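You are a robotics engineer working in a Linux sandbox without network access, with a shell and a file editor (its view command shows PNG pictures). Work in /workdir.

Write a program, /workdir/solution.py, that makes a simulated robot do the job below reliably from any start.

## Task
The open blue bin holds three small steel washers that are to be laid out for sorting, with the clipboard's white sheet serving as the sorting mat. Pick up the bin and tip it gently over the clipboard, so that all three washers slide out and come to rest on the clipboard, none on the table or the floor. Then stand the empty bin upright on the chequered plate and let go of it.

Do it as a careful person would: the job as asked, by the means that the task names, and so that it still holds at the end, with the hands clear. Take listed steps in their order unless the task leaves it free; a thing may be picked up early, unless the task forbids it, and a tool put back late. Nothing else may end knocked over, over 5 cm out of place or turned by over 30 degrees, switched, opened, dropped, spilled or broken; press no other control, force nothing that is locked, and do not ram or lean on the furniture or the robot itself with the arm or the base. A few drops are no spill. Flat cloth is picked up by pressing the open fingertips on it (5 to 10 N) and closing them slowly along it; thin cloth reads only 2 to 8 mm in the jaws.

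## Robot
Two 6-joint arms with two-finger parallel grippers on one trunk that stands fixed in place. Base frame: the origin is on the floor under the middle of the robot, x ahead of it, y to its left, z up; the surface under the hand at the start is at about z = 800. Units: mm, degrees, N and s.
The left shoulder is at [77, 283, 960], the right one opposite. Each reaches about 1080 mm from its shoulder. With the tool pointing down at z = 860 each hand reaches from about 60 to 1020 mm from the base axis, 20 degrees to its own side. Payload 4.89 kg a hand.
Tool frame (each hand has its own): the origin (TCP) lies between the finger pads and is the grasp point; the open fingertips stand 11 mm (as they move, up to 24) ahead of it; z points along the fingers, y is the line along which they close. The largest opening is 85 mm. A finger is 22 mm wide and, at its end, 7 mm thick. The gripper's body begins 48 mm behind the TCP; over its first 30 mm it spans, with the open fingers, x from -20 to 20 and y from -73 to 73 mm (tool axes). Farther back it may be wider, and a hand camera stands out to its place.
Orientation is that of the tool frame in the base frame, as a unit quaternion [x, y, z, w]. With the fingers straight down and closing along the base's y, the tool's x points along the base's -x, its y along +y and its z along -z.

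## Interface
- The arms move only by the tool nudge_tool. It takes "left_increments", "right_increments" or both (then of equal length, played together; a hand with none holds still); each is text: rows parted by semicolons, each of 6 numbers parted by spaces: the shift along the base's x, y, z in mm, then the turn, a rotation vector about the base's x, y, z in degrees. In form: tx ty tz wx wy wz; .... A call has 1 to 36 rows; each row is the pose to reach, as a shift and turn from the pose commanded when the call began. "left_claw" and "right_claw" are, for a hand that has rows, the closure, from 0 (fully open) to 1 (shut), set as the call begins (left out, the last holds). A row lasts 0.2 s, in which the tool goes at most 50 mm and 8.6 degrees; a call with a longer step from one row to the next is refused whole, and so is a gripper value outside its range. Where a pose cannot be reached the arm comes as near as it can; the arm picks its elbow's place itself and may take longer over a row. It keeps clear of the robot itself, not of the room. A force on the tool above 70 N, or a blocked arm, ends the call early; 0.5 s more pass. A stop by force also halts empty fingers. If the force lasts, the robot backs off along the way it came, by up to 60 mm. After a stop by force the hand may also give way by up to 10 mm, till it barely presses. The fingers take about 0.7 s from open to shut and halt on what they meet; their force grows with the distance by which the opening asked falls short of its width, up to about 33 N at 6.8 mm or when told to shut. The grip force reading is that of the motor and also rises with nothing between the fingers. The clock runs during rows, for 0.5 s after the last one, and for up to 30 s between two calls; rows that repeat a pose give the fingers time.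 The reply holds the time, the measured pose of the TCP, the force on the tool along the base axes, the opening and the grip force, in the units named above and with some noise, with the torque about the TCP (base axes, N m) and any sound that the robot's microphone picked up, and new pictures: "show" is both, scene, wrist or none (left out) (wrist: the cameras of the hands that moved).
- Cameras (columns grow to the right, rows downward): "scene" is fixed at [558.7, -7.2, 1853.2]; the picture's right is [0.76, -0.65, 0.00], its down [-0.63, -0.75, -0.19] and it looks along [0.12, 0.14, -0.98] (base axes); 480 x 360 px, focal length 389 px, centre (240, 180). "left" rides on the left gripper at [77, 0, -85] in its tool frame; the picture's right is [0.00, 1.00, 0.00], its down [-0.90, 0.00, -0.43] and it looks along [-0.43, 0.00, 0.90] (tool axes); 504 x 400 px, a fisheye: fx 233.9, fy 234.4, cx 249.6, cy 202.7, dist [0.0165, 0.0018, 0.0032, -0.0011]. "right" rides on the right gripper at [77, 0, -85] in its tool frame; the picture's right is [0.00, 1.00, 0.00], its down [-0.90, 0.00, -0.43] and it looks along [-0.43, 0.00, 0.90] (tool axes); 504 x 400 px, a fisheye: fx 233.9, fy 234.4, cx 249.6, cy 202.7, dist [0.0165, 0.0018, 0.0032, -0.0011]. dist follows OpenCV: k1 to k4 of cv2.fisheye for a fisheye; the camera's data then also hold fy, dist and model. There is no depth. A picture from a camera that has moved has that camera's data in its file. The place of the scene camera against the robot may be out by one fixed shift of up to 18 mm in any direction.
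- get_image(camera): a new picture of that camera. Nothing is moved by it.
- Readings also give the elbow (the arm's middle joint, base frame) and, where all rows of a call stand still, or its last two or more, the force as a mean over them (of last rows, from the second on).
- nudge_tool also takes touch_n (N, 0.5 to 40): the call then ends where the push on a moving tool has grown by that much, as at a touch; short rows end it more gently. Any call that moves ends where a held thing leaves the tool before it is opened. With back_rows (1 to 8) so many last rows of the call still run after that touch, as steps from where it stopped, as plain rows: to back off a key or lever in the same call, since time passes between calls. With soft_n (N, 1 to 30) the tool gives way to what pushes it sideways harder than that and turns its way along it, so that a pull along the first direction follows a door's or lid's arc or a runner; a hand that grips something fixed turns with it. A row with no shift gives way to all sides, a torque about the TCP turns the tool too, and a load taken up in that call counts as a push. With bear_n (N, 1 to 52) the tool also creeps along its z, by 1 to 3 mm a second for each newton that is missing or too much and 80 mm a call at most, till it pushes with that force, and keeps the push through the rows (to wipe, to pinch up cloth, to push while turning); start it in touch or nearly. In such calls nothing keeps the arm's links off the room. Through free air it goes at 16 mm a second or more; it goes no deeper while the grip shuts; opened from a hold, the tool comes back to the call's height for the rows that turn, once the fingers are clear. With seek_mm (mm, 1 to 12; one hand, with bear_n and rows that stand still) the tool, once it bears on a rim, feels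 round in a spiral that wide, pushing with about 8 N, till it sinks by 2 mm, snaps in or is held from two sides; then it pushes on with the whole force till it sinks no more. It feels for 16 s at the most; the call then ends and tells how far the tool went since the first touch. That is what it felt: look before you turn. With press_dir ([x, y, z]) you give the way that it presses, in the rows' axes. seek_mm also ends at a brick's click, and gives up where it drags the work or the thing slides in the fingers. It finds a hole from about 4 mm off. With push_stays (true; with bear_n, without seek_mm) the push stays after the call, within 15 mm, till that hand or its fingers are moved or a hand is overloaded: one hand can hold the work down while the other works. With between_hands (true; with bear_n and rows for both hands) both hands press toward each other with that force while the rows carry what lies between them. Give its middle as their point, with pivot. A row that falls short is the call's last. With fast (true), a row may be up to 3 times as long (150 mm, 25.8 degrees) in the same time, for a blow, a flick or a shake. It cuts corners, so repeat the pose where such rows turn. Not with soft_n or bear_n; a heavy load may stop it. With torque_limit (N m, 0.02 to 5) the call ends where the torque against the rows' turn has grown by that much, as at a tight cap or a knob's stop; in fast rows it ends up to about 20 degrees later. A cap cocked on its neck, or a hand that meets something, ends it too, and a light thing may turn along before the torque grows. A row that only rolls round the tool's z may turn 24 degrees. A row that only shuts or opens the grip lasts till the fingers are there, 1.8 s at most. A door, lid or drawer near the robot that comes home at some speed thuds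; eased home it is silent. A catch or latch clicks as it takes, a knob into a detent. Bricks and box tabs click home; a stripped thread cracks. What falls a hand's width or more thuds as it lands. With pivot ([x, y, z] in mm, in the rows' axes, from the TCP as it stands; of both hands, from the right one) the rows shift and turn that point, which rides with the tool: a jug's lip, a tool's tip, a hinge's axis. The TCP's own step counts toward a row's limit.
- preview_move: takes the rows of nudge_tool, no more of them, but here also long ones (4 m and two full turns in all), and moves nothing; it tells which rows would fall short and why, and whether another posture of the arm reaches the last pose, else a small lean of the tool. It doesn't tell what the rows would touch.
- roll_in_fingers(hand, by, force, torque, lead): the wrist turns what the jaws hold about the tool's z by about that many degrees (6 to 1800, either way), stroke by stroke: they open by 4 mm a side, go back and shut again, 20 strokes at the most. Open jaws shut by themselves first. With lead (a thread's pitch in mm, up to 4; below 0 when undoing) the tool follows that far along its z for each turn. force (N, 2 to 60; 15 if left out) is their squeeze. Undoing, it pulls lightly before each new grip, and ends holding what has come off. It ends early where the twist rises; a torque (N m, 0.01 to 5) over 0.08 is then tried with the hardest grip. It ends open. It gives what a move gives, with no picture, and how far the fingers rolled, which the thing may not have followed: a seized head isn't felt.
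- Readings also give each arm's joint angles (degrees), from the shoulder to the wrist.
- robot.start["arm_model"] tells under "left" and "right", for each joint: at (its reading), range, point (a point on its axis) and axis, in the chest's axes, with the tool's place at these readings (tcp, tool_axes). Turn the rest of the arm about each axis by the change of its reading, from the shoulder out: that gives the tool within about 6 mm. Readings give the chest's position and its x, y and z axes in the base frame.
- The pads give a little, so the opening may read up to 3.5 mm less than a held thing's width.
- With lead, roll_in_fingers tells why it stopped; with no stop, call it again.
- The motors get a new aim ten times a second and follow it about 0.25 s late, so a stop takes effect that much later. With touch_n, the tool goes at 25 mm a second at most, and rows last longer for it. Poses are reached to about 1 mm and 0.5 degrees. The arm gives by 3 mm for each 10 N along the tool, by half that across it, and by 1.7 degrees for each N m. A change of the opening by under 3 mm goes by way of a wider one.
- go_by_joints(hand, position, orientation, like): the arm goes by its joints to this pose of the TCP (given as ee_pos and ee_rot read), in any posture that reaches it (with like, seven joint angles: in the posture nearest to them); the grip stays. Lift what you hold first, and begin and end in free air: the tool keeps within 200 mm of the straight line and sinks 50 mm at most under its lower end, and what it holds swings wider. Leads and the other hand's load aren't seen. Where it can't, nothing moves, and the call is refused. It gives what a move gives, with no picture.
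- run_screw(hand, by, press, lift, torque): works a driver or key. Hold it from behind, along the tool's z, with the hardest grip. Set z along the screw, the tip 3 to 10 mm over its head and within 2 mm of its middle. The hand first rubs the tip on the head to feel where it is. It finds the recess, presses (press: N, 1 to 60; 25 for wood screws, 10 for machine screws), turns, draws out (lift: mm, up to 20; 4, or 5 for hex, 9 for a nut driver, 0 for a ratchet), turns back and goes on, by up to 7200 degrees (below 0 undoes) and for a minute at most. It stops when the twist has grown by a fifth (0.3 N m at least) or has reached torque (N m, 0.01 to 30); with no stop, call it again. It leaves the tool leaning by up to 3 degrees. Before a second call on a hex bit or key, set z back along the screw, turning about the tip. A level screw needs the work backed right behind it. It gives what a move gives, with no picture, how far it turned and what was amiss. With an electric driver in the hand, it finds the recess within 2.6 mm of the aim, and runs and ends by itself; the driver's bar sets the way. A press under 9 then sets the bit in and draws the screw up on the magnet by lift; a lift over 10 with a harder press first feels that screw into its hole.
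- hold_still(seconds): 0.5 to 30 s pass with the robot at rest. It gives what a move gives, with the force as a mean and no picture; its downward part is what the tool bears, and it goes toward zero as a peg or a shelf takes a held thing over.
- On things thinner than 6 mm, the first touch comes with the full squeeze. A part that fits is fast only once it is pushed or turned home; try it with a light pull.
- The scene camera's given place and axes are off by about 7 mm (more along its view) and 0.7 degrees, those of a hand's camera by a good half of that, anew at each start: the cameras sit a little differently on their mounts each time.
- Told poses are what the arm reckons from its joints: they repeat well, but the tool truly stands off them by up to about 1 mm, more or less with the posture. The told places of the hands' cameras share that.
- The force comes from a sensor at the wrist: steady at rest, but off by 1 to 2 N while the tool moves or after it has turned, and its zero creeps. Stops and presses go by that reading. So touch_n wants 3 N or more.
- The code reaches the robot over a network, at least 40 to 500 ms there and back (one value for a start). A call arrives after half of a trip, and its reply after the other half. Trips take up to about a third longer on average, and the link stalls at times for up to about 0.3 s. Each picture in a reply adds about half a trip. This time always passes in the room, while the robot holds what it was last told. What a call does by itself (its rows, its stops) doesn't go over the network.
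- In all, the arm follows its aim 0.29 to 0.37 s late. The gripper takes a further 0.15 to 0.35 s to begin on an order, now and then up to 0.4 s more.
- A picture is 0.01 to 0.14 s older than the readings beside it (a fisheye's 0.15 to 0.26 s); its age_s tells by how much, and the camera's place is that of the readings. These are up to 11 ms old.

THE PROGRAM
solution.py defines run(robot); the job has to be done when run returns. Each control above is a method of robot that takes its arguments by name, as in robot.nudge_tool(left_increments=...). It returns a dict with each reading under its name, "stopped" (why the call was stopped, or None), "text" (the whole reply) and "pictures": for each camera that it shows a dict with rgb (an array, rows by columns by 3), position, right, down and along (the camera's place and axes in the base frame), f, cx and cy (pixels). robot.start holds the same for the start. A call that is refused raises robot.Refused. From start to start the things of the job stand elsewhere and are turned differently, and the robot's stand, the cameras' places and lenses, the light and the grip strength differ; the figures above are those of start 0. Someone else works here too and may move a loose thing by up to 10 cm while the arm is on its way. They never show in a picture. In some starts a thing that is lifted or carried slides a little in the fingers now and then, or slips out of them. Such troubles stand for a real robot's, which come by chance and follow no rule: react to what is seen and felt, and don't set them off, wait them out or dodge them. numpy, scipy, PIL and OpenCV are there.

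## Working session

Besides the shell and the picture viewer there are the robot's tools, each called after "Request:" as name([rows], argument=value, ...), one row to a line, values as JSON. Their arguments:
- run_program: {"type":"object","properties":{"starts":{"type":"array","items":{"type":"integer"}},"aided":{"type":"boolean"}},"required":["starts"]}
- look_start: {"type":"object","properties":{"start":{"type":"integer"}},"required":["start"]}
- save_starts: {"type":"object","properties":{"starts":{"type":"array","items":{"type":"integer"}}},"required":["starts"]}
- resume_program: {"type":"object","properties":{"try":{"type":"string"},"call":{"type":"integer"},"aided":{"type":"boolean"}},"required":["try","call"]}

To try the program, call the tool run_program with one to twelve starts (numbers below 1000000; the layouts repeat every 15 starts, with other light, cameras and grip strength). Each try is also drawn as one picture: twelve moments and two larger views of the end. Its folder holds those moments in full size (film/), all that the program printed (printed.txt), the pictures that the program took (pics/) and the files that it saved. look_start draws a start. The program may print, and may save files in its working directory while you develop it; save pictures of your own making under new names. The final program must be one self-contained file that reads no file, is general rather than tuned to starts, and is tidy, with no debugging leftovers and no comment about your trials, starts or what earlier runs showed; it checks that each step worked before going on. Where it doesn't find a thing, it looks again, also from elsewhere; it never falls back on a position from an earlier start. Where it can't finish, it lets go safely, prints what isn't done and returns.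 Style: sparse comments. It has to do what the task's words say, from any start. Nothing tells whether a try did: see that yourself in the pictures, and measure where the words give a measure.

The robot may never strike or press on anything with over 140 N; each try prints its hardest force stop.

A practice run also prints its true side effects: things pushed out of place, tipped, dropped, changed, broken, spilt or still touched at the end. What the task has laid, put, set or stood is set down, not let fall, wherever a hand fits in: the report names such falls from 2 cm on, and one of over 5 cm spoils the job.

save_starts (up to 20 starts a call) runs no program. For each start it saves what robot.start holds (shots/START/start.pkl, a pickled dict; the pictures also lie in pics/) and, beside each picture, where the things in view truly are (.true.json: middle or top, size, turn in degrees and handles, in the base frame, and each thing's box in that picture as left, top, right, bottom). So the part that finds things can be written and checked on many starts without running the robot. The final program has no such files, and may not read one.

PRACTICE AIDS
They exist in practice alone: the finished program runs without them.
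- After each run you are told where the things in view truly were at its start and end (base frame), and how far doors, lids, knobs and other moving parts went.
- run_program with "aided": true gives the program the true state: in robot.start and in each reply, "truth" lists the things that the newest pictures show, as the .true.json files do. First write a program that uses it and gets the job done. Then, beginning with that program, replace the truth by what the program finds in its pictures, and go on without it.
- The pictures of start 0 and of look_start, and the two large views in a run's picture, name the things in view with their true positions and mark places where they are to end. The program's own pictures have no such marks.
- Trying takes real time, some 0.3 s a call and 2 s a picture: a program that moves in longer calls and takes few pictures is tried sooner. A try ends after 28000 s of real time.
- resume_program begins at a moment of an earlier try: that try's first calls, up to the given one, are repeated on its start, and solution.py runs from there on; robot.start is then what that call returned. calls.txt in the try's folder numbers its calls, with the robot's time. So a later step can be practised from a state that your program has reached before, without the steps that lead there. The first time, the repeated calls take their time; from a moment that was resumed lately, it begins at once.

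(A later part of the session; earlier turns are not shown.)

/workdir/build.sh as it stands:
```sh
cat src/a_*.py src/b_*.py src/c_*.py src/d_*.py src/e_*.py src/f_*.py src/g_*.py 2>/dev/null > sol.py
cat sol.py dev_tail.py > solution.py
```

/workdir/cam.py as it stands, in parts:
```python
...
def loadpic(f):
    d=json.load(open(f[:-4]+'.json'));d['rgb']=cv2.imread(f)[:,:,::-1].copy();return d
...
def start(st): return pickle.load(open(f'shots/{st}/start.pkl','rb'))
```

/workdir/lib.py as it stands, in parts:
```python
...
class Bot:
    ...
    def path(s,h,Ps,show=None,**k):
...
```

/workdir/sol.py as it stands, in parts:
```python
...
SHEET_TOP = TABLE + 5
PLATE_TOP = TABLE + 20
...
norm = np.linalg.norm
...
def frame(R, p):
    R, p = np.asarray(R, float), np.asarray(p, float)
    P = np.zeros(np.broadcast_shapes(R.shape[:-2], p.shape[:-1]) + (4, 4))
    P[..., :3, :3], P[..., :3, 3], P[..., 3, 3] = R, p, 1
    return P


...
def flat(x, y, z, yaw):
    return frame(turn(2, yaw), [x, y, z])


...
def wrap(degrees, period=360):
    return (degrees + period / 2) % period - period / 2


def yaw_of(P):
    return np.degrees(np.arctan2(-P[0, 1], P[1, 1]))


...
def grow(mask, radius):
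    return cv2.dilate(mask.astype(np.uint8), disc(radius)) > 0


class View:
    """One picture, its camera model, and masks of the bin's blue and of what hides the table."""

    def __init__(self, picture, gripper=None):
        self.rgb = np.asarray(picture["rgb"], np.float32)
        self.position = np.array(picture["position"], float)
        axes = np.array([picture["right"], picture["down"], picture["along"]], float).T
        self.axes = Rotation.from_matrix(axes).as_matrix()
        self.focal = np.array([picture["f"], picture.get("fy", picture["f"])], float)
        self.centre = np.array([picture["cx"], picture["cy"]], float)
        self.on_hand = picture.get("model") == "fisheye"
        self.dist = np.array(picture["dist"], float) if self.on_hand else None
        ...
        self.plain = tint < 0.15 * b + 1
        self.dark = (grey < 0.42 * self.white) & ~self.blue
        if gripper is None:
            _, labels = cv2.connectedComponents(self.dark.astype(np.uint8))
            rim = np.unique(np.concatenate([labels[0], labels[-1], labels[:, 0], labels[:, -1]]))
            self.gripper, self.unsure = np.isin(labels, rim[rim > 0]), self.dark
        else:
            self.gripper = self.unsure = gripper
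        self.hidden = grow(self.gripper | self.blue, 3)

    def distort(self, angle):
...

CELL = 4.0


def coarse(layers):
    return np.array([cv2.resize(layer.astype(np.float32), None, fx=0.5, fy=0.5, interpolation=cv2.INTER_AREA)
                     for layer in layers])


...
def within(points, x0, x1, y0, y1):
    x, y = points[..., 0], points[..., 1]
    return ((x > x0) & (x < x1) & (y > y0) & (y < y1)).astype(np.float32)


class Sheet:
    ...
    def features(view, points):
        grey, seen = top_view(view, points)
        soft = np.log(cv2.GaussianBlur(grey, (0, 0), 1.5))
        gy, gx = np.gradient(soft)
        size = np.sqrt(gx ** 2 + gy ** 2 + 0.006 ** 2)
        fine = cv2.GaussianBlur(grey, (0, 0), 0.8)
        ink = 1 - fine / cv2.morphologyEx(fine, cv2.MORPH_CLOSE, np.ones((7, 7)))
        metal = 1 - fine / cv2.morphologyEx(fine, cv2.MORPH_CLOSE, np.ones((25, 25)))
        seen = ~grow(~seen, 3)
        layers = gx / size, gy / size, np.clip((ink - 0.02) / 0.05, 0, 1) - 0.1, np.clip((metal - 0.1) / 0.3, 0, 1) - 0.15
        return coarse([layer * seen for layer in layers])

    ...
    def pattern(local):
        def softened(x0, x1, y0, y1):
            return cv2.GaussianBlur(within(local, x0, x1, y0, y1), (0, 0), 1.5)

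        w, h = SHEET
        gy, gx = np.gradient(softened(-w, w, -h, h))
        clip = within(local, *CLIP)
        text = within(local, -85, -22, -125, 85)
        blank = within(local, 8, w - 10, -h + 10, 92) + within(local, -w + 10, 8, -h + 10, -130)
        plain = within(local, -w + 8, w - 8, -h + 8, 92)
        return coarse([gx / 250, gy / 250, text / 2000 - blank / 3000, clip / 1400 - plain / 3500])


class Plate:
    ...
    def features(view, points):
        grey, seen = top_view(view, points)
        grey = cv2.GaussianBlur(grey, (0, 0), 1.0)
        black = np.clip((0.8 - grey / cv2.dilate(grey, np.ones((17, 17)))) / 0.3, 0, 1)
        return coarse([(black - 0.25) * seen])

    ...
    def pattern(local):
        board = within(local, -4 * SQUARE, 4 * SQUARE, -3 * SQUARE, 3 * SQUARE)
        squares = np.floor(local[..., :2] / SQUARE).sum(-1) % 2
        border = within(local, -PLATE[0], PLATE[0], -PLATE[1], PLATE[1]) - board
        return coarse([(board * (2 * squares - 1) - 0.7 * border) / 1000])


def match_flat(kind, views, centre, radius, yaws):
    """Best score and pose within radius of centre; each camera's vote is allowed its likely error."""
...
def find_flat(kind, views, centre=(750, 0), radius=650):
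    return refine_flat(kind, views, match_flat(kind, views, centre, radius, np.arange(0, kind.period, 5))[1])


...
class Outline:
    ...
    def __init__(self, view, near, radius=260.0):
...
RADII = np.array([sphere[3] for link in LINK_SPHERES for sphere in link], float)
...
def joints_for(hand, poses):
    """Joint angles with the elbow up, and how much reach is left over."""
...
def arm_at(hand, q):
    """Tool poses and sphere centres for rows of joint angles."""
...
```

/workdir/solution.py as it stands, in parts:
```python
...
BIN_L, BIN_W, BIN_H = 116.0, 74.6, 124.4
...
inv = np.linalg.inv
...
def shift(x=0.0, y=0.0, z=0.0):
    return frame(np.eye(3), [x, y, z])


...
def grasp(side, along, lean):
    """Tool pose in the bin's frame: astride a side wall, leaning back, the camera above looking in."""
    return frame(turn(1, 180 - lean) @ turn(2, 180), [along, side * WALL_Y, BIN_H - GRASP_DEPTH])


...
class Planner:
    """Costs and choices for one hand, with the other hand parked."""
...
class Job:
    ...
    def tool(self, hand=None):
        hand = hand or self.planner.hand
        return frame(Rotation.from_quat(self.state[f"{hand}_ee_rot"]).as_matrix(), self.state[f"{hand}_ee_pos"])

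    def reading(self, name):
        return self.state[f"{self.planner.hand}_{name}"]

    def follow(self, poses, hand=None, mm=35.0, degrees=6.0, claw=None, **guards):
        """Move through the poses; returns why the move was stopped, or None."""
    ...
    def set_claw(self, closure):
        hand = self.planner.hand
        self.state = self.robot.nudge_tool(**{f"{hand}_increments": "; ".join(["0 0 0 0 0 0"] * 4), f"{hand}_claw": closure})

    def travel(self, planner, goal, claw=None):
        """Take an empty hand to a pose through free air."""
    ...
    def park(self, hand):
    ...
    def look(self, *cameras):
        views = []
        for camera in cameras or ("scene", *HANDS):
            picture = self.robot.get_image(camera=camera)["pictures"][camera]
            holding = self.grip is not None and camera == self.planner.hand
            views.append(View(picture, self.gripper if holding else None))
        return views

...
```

View /workdir/v/m.png

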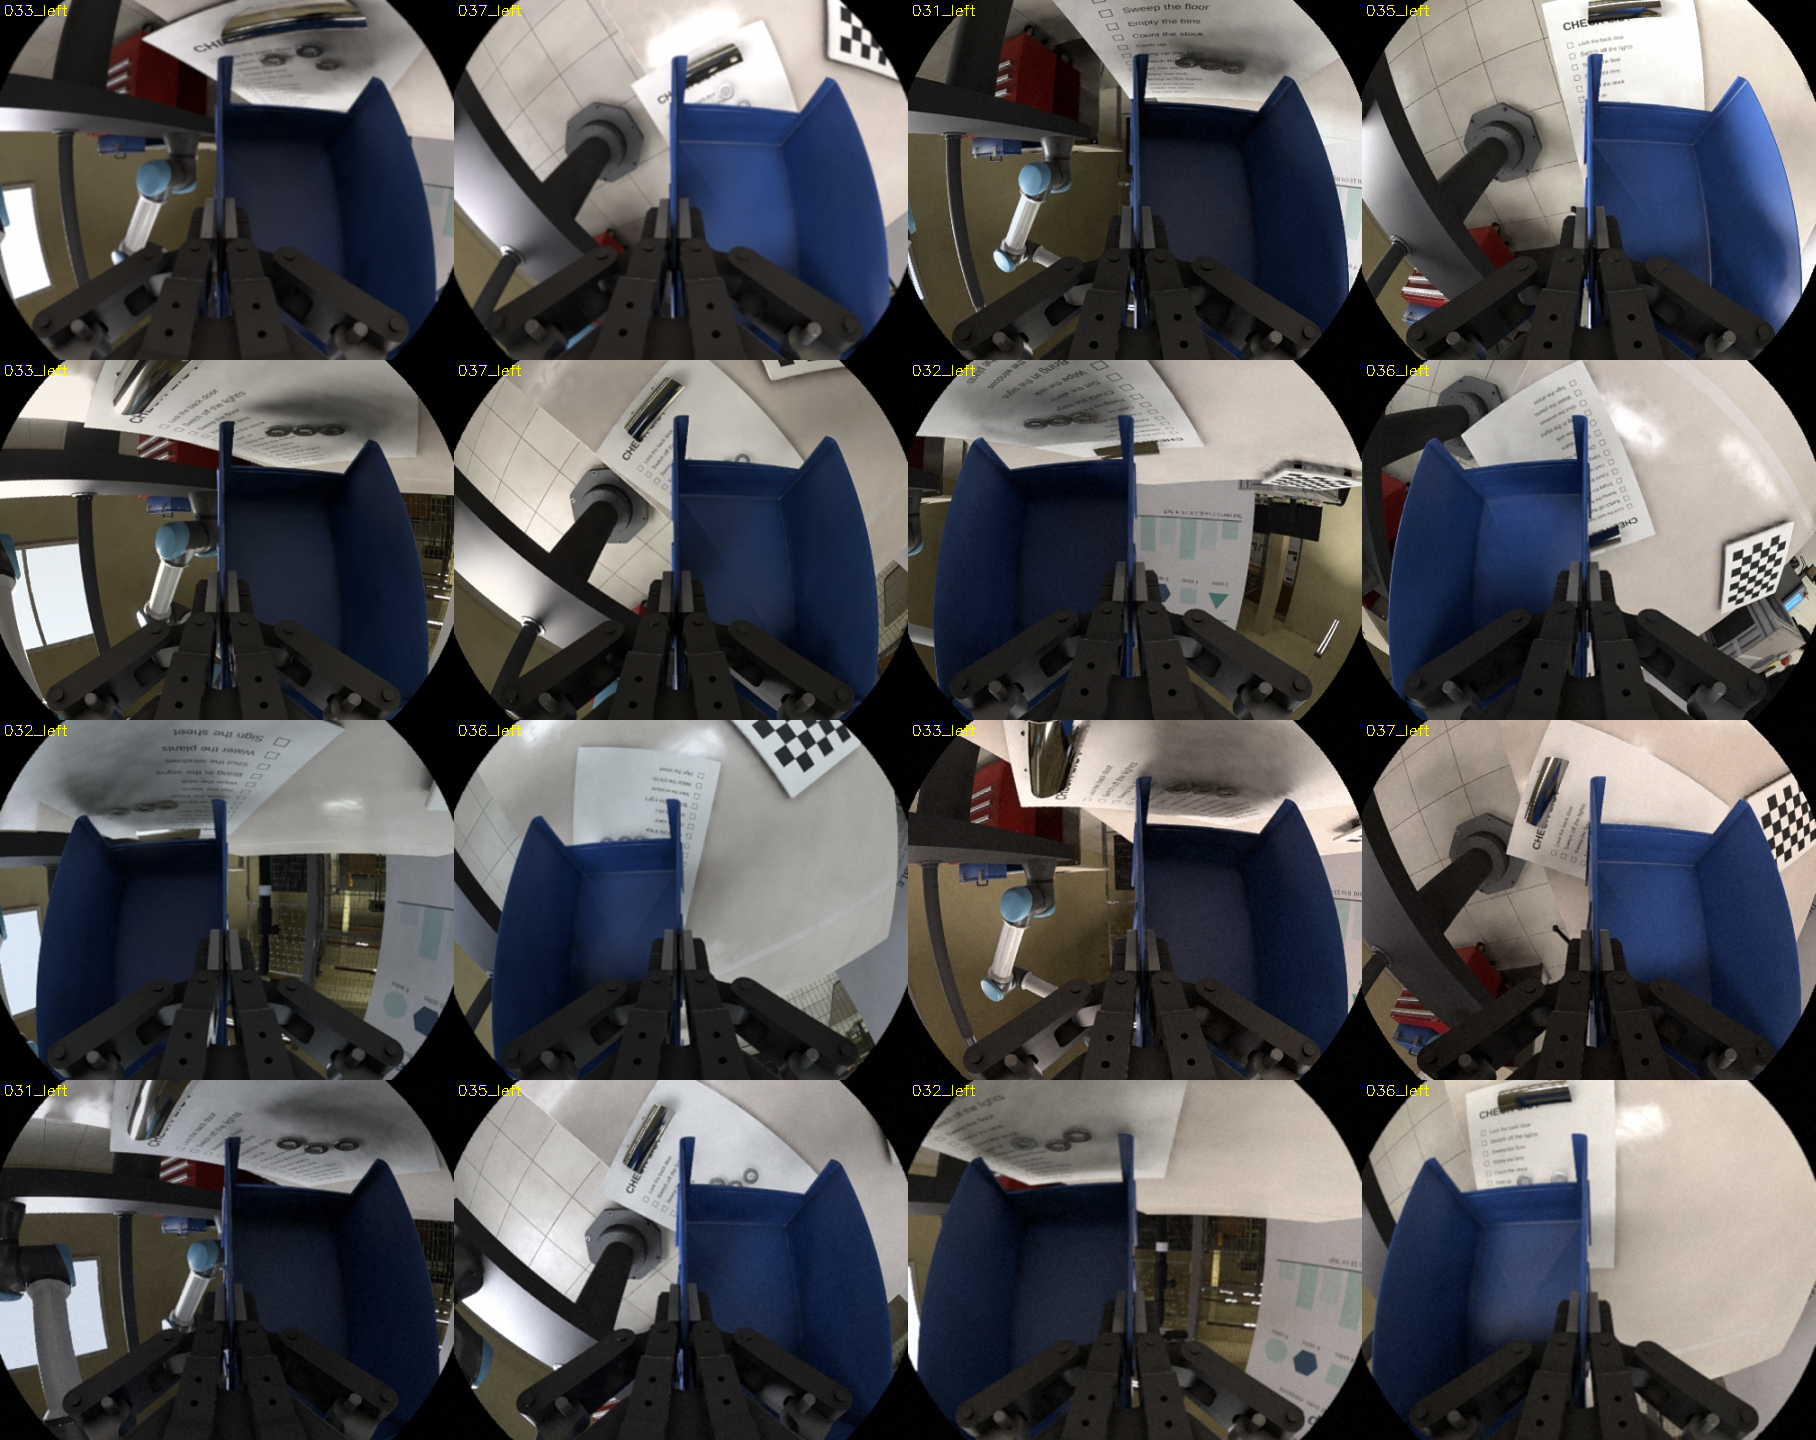

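```bash
cd /workdir && cp -r src src_v1 && python3 - <<'EOF'
import re
p='src/b_view.py';s=open(p).read()
s=s.replace("def __init__(self, picture, gripper=None):","def __init__(self, picture, arms, gripper=None):")
s=s.replace("""        self.hidden = grow(self.gripper | self.blue, 3)
""","""        self.hidden = grow(self.gripper | self.blue, 3) | self.behind(arms)

    def behind(self, spheres):
        \"\"\"Mask of the pixels that these spheres (x, y, z, radius) cover, leaving out those at the camera itself.\"\"\"
        height, width = self.blue.shape
        rays = self.rays(np.dstack(np.meshgrid(np.arange(1, width, 3), np.arange(1, height, 3))))
        offsets = spheres[:, :3] - self.position
        apart_ = norm(offsets, axis=1) > 150
        tangents = np.sqrt((offsets[apart_] ** 2).sum(1) - (spheres[apart_, 3] + 14) ** 2)
        covered = (rays @ offsets[apart_].T > tangents).any(-1)
        return cv2.resize(covered.astype(np.uint8), (width, height), interpolation=cv2.INTER_NEAREST) > 0
""".replace("apart_","away"))
open(p,'w').write(s)
p='src/c_flat.py';s=open(p).read()
s=s.replace("np.clip((metal - 0.1) / 0.3, 0, 1) - 0.15\n","np.clip((metal - 0.1) / 0.3, 0, 1) - 0.15, 1\n")
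s=s.replace("""        return coarse([gx / 250, gy / 250, text / 2000 - blank / 3000, clip / 1400 - plain / 3500])""",
"""        whole = np.hypot(gx, gy) / 200 + within(local, -w, w, -h, h) / 10500
        return coarse([gx / 250, gy / 250, text / 2000 - blank / 3000, clip / 1400 - plain / 3500, -DOUBT * whole])""")
s=s.replace("return coarse([(black - 0.25) * seen])","return coarse([(black - 0.25) * seen, seen])")
s=s.replace("return coarse([(board * (2 * squares - 1) - 0.7 * border) / 1000])","return coarse([(board * (2 * squares - 1) - 0.7 * border) / 1000, -DOUBT * (board + border) / 2800])")
s=s.replace("CELL = 4.0\n","CELL = 4.0\nDOUBT = 0.35\n")
open(p,'w').write(s)
EOF
sh build.sh
cat > data.py <<'EOF'
from sol import *
from cam import loadpic
import glob,re,os
MOUNT=np.array([[0,1,0],[-.9,0,-.43],[-.43,0,.9]])
def tool_of(p):
    R=Rotation.from_matrix(np.array([p['right'],p['down'],p['along']]).T@MOUNT).as_matrix()
    return frame(R,np.array(p['position'])-R@[77,0,-85])
def arms_of(L,R):
    out=[]
    for h,p in (('left',L),('right',R)):
        T=tool_of(p);q=joints_for(h,T[None])[0]
        out.append(np.column_stack([arm_at(h,q)[1][0],RADII]))
    return np.vstack(out)
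def triples(d):
    fs=sorted(glob.glob(d+'/pics/*.png'))
    for i,f in enumerate(fs):
        if f.endswith('scene.png') and not os.path.basename(f).startswith('000') and i+2<len(fs):
            S,L,R=[loadpic(x) for x in fs[i:i+3]]
            yield os.path.basename(f)[:3],S,L,R
def true_flats(d):
    t=open(d+'/printed.txt').read();o={}
    for k,n,z in (('clip','clipboard',SHEET_TOP),('plate','chequered',PLATE_TOP)):
        m=re.search(r'TRUE '+n+r' \[([-\d.]+), ([-\d.]+), [-\d.]+\] ([-\d.]+)',t)
        o[k]=flat(float(m[1]),float(m[2]),z,float(m[3]))
    return o
EOF
cat > t_track.py <<'EOF'
from data import *
import sys
from multiprocessing import Pool
def one(d):
    t=true_flats(d);out=[]
    for n,S,L,R in triples(d):
        A=arms_of(L,R);V=[View(p,A) for p in (S,L,R)]
        o=f'{d[5:]:12s} {n}'
        for kind,k in ((Sheet,'clip'),(Plate,'plate')):
            T=t[k]
            st=match_flat(kind,V,T[:2,3],12,yaw_of(T)+np.arange(-2,3))[0]
            per=[match_flat(kind,[v],T[:2,3],12,yaw_of(T)+np.arange(-2,3))[0] for v in V]
            b,P=find_flat(kind,V,T[:2,3],140)
            off=norm(P[:2,3]-T[:2,3])+2*abs(wrap(yaw_of(P)-yaw_of(T),kind.period))
            W=T@flat(30,30,0,0);wr=match_flat(kind,V,W[:2,3],12,yaw_of(W)+np.arange(-2,3))[0]
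            o+=' | %5.2f [%s] best %5.2f off %3.0f wrong %5.2f'%(st,' '.join('%5.2f'%x for x in per),b,off,wr)
        out.append(o)
    return '\n'.join(out)
if __name__=='__main__':
    with Pool(os.cpu_count()) as p:
        for o in p.map(one,sys.argv[1:]): print(o)
EOF
nproc; export OMP_NUM_THREADS=1; time python3 t_track.py runs/011_start13 runs/011_start10 runs/011_start7 runs/010_start1 runs/010_start4 runs/011_start8
```

```text
2
011_start13  013 |  0.25 [ 0.19  0.02  0.07] best  0.42 off   9 wrong -0.19 |  0.47 [ 0.16  0.39 -0.03] best  0.81 off   8 wrong  0.29
011_start13  018 | -0.08 [-0.11 -0.02  0.07] best  0.03 off 493 wrong -0.27 |  0.64 [ 0.16  0.49  0.00] best  0.97 off   0 wrong  0.28
011_start13  022 |  0.24 [-0.02  0.01  0.30] best  0.38 off   6 wrong  0.03 |  0.50 [ 0.16  0.40  0.01] best  0.84 off   0 wrong  0.22
011_start13  026 |  0.23 [-0.02  0.01  0.30] best  0.38 off   6 wrong  0.04 |  0.51 [ 0.16  0.40  0.00] best  0.83 off   0 wrong  0.23
011_start13  032 |  0.22 [-0.04  0.02  0.30] best  0.37 off   6 wrong  0.01 |  0.52 [ 0.16  0.42 -0.01] best  0.85 off   0 wrong  0.25
011_start13  036 |  0.23 [-0.04  0.03  0.31] best  0.38 off   8 wrong  0.02 |  0.53 [ 0.16  0.44 -0.00] best  0.86 off   0 wrong  0.25
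011_start13  040 |  0.35 [ 0.06 -0.00  0.32] best  0.39 off   6 wrong  0.12 | -0.02 [-0.00  0.00 -0.01] best  0.03 off  98 wrong  0.01
011_start10  013 |  0.36 [ 0.06  0.17  0.14] best  0.36 off   8 wrong -0.12 |  0.61 [ 0.14  0.49  0.00] best  0.95 off   9 wrong -0.00
011_start10  019 | -0.04 [-0.01  0.03 -0.03] best  0.01 off 252 wrong -0.41 |  0.16 [ 0.00  0.00  0.16] best  0.16 off   6 wrong -0.03
011_start10  023 | -0.06 [-0.00 -0.01 -0.04] best  0.02 off 336 wrong -0.40 |  0.04 [ 0.04 -0.00  0.01] best  0.20 off  26 wrong  0.01
011_start10  027 |  0.06 [ 0.02  0.02  0.05] best  0.06 off  13 wrong -0.24 |  0.18 [ 0.13 -0.01  0.07] best  0.48 off   6 wrong  0.08
011_start7   016 |  0.28 [ 0.05  0.03  0.25] best  0.28 off   9 wrong -0.34 |  0.90 [ 0.49  0.44  0.00] best  0.90 off   6 wrong  0.29
011_start7   025 |  1.09 [ 0.39  0.45  0.33] best  1.09 off   9 wrong -0.40 |  1.34 [ 0.49  0.48  0.45] best  1.34 off   8 wrong  0.33
011_start7   041 |  0.40 [ 0.12  0.16  0.16] best  0.40 off   6 wrong -0.29 |  1.02 [ 0.49  0.49  0.07] best  1.02 off   4 wrong  0.34
011_start7   046 |  0.02 [-0.01  0.01  0.03] best  0.05 off  10 wrong -0.23 |  1.42 [ 0.49  0.51  0.46] best  1.42 off   6 wrong  0.42
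011_start7   051 |  0.79 [ 0.18  0.30  0.37] best  0.79 off   9 wrong -0.35 |  0.46 [ 0.46  0.00  0.00] best  0.46 off  13 wrong  0.16
011_start7   056 |  0.28 [ 0.07  0.09  0.13] best  0.28 off  10 wrong -0.24 |  0.69 [ 0.49  0.00  0.21] best  0.69 off  11 wrong  0.18
011_start7   064 |  0.35 [ 0.10  0.09  0.18] best  0.35 off   6 wrong -0.21 |  0.71 [ 0.49  0.00  0.23] best  0.71 off  11 wrong  0.17
011_start7   068 |  0.02 [-0.01  0.02  0.02] best  0.03 off   8 wrong -0.28 |  1.33 [ 0.49  0.41  0.45] best  1.33 off   9 wrong  0.39
011_start7   073 |  0.76 [ 0.40  0.01  0.36] best  0.76 off   9 wrong -0.47 |  0.01 [ 0.00  0.00  0.01] best  0.03 off 283 wrong  0.01
011_start7   077 |  0.76 [ 0.41  0.00  0.35] best  0.76 off   9 wrong -0.36 |  0.92 [ 0.48  0.02  0.42] best  0.92 off  11 wrong  0.31
011_start7   081 |  1.01 [ 0.40  0.28  0.36] best  1.01 off   9 wrong -0.48 |  0.21 [ 0.09  0.00  0.13] best  0.21 off  11 wrong -0.07
011_start7   089 |  0.91 [ 0.40  0.19  0.35] best  0.91 off   9 wrong -0.45 |  0.15 [ 0.06  0.04  0.05] best  0.15 off  11 wrong -0.04
011_start7   093 |  1.12 [ 0.41  0.44  0.36] best  1.12 off   9 wrong -0.56 |  0.14 [ 0.05  0.05  0.05] best  0.14 off   4 wrong -0.07
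010_start1   015 |  0.23 [ 0.11  0.03  0.11] best  0.23 off  11 wrong -0.31 |  0.95 [ 0.53  0.47  0.00] best  0.95 off  17 wrong  0.32
010_start1   019 |  0.11 [ 0.08  0.05 -0.00] best  0.11 off   4 wrong -0.22 |  0.95 [ 0.53  0.20  0.41] best  0.95 off   6 wrong  0.38
010_start1   024 |  0.77 [ 0.44  0.01  0.35] best  0.77 off   4 wrong -0.35 |  0.72 [ 0.40  0.06  0.34] best  0.72 off   4 wrong  0.29
010_start1   028 |  0.68 [ 0.35  0.01  0.33] best  0.68 off   8 wrong -0.21 |  1.02 [ 0.53  0.15  0.44] best  1.02 off   0 wrong  0.30
010_start1   036 |  0.33 [ 0.07  0.09  0.19] best  0.33 off   0 wrong -0.25 |  0.88 [ 0.53  0.08  0.37] best  0.89 off   4 wrong  0.32
010_start1   040 |  0.10 [ 0.07  0.04  0.00] best  0.10 off   4 wrong -0.22 |  0.95 [ 0.53  0.21  0.41] best  0.96 off   6 wrong  0.37
010_start1   044 |  0.80 [ 0.41  0.03  0.39] best  0.80 off   8 wrong -0.42 |  0.07 [ 0.00  0.01  0.06] best  0.07 off   8 wrong  0.00
010_start1   048 |  0.80 [ 0.40  0.00  0.40] best  0.80 off   8 wrong -0.07 |  0.93 [ 0.52  0.05  0.43] best  0.94 off   9 wrong  0.31
010_start1   052 |  0.72 [ 0.35  0.00  0.38] best  0.72 off   8 wrong -0.25 |  0.08 [ 0.05  0.00  0.03] best  0.08 off   9 wrong  0.02
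010_start1   060 |  0.73 [ 0.35  0.00  0.38] best  0.73 off   8 wrong -0.21 |  0.10 [ 0.08  0.00  0.03] best  0.10 off   8 wrong  0.05
010_start1   065 |  1.15 [ 0.41  0.40  0.40] best  1.15 off   9 wrong -0.37 |  0.10 [ 0.07  0.00  0.03] best  0.10 off  11 wrong  0.04
010_start4   013 |  0.52 [ 0.18  0.01  0.34] best  0.66 off   8 wrong -0.02 |  0.91 [ 0.48  0.48  0.01] best  0.91 off   6 wrong  0.22
010_start4   018 |  0.10 [-0.02  0.03  0.09] best  0.12 off  10 wrong -0.41 |  0.81 [ 0.48  0.00  0.35] best  0.81 off  13 wrong  0.10
010_start4   023 |  0.51 [ 0.17  0.06  0.30] best  0.54 off  13 wrong -0.22 |  1.11 [ 0.48  0.38  0.32] best  1.11 off  11 wrong  0.17
010_start4   027 |  0.25 [-0.09  0.12  0.24] best  0.36 off  13 wrong -0.53 |  1.01 [ 0.48  0.25  0.35] best  1.16 off  18 wrong  0.03
010_start4   035 |  0.30 [-0.08  0.12  0.28] best  0.36 off  13 wrong -0.49 |  1.26 [ 0.48  0.49  0.35] best  1.26 off  15 wrong  0.09
010_start4   039 |  0.09 [-0.04  0.04  0.10] best  0.11 off  11 wrong -0.44 |  0.82 [ 0.48  0.01  0.35] best  0.82 off  13 wrong  0.08
010_start4   045 |  0.53 [ 0.14  0.01  0.39] best  0.65 off   8 wrong -0.25 |  0.00 [-0.00  0.00  0.00] best  0.03 off  74 wrong -0.02
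010_start4   049 |  0.35 [-0.01  0.00  0.36] best  0.38 off  10 wrong -0.26 |  0.49 [ 0.48  0.04  0.00] best  0.50 off   6 wrong  0.12
010_start4   053 |  0.54 [ 0.15  0.00  0.39] best  0.64 off   8 wrong -0.20 |  0.02 [ 0.02  0.00  0.00] best  0.03 off  44 wrong  0.01
010_start4   061 |  0.55 [ 0.17  0.00  0.39] best  0.65 off   8 wrong -0.21 |  0.08 [ 0.08  0.00  0.00] best  0.08 off  25 wrong -0.00
010_start4   066 |  0.93 [ 0.16  0.40  0.39] best  1.08 off  12 wrong -0.16 |  0.08 [ 0.08  0.01  0.00] best  0.09 off  30 wrong -0.01
011_start8   013 |  0.49 [ 0.26  0.15  0.09] best  0.52 off   9 wrong -0.07 |  0.67 [ 0.20  0.50  0.00] best  0.94 off   6 wrong -0.17
011_start8   018 |  0.21 [ 0.08  0.06  0.08] best  0.21 off   9 wrong -0.30 |  0.96 [ 0.21  0.35  0.44] best  1.24 off   0 wrong  0.01
011_start8   022 |  0.47 [ 0.17  0.10  0.21] best  0.47 off   9 wrong -0.25 |  0.65 [ 0.21  0.03  0.44] best  0.92 off   0 wrong -0.15
011_start8   026 |  0.32 [ 0.15  0.07  0.14] best  0.32 off   9 wrong -0.22 |  0.62 [ 0.21  0.00  0.44] best  0.90 off   0 wrong -0.14
011_start8   034 |  0.52 [ 0.21  0.11  0.22] best  0.52 off   9 wrong -0.16 |  0.62 [ 0.21  0.00  0.44] best  0.90 off   0 wrong -0.15
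011_start8   038 |  0.21 [ 0.09  0.06  0.08] best  0.21 off   9 wrong -0.29 |  0.99 [ 0.21  0.39  0.44] best  1.27 off   0 wrong  0.01
011_start8   043 |  0.69 [ 0.30  0.00  0.41] best  0.70 off   9 wrong -0.07 |  0.07 [ 0.03  0.01  0.04] best  0.09 off   0 wrong -0.06
011_start8   051 |  0.71 [ 0.31  0.00  0.42] best  0.72 off   9 wrong -0.08 |  0.05 [-0.00  0.03  0.03] best  0.07 off   4 wrong -0.08
011_start8   056 |  1.21 [ 0.41  0.38  0.45] best  1.24 off   6 wrong -0.18 |  0.05 [-0.00  0.03  0.03] best  0.06 off   4 wrong -0.07
real	0m32.483s
user	1m0.639s
sys	0m0.317s
```

```bash
cd /workdir && cat src_v1/a_*.py src_v1/b_*.py src_v1/c_*.py src_v1/d_*.py src_v1/e_*.py src_v1/f_*.py src_v1/g_*.py > solution.py && cat >> solution.py <<'EOF'

def trace(*a): pass
def run(robot):
    job=Job(robot)
    t={x['name']:x for x in robot.start['truth']}
    print([ (k,v.get('size')) for k,v in t.items()])
    b=[x for k,x in t.items() if 'parts bin' in k][0]
    B=flat(b['centre'][0],b['centre'][1],800,b['yaw']-90)
    job.bin=B;job.planner=Planner('left',None,[B])
    job.park('right')
    for lean in (45,38,30):
        G=grasp(1,-15,lean)
        job.travel(job.planner,shift(z=60)@B@G,claw=.4)
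        s=job.follow([shift(z=-30)@B@G],mm=4,touch_n=4)
        print(lean,s and s[:30],'depth',BIN_H-(inv(B)@job.tool())[2,3],job.reading('contact_force'))
        job.look('left')
        job.follow([shift(z=2)@job.tool()])
        job.set_claw(1)
        r=robot.hold_still(seconds=1);job.state=r
        print('closed',job.reading('finger_gap'),job.reading('contact_force'),[ (x['centre'],x['tilt']) for x in r['truth'] if 'parts bin' in x['name']])
        job.look('left')
        job.follow([shift(z=30)@job.tool()]);job.look('left')
        print('lifted',job.reading('finger_gap'),job.reading('contact_force'),[ (x['centre'],x['tilt']) for x in robot.get_image(camera='left')['truth'] if 'parts bin' in x['name']])
        job.follow([shift(z=-34)@job.tool()],mm=4,touch_n=5)
        job.set_claw(.4)
        job.follow([shift(z=70)@job.tool()])
EOF
```

```text
(no output)
```

Request:
run_program(starts=[0], aided=true)

```text
start 0: the program ran to its end; ended at 64 s after 40 calls; force stops 0; side effects: none; picture: runs/012_start0/film.png
truly, at the start (base frame, mm): parts bin middle [730.0, -119.0, 862.0], turned 90.0 degrees; clipboard middle [579.0, 144.0, 809.0], turned 5.0 degrees; washer middle [745.0, -139.0, 805.0], turned -90.0 degrees; washer middle [730.0, -99.0, 805.0], turned -90.0 degrees; washer middle [710.0, -129.0, 805.0], turned -90.0 degrees; chequered calibration plate middle [960.0, 193.0, 810.0], turned 49.0 degrees
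truly, at the end (base frame, mm): parts bin middle [731.0, -119.0, 862.0], turned 90.0 degrees; clipboard middle [579.0, 144.0, 809.0], turned 5.0 degrees; washer middle [747.0, -139.0, 805.0], turned -90.0 degrees; washer middle [732.0, -99.0, 805.0], turned -90.0 degrees; washer middle [712.0, -129.0, 805.0], turned -90.0 degrees; chequered calibration plate middle [960.0, 193.0, 810.0], turned 49.0 degrees
[('parts bin', [150.0, 235.0, 125.0]), ('clipboard', [200.0, 280.0, 18.0]), ('washer', [24.0, 24.0, 3.0]), ('chequered calibration plate', [244.0, 184.0, 20.0])]
45 stopped in row 19 (left hand): depth 21.60000000000005 [-0.2, 0.0, 0.1]
closed 3.2 [0.5, -0.6, 0.2] [([730.0, -119.0, 863.0], 0)]
lifted 3.2 [-0.1, -0.2, -4.0] [([731.0, -118.0, 889.0], 2)]
38 stopped in row 22 (left hand): depth 30.69999999999996 [-0.2, -0.2, 0.0]
closed 3.2 [0.7, 0.3, 0.1] [([730.0, -120.0, 863.0], 0)]
lifted 3.2 [0.0, 0.1, -3.9] [([730.0, -118.0, 890.0], 2)]
30 stopped in row 23 (left hand): depth 35.69999999999996 [0.4, -0.2, 1.0]
closed 3.2 [-0.2, 1.0, 1.5] [([731.0, -119.0, 863.0], 0)]
lifted 2.9 [-0.3, 0.3, -3.4] [([731.0, -118.0, 890.0], 2)]
```

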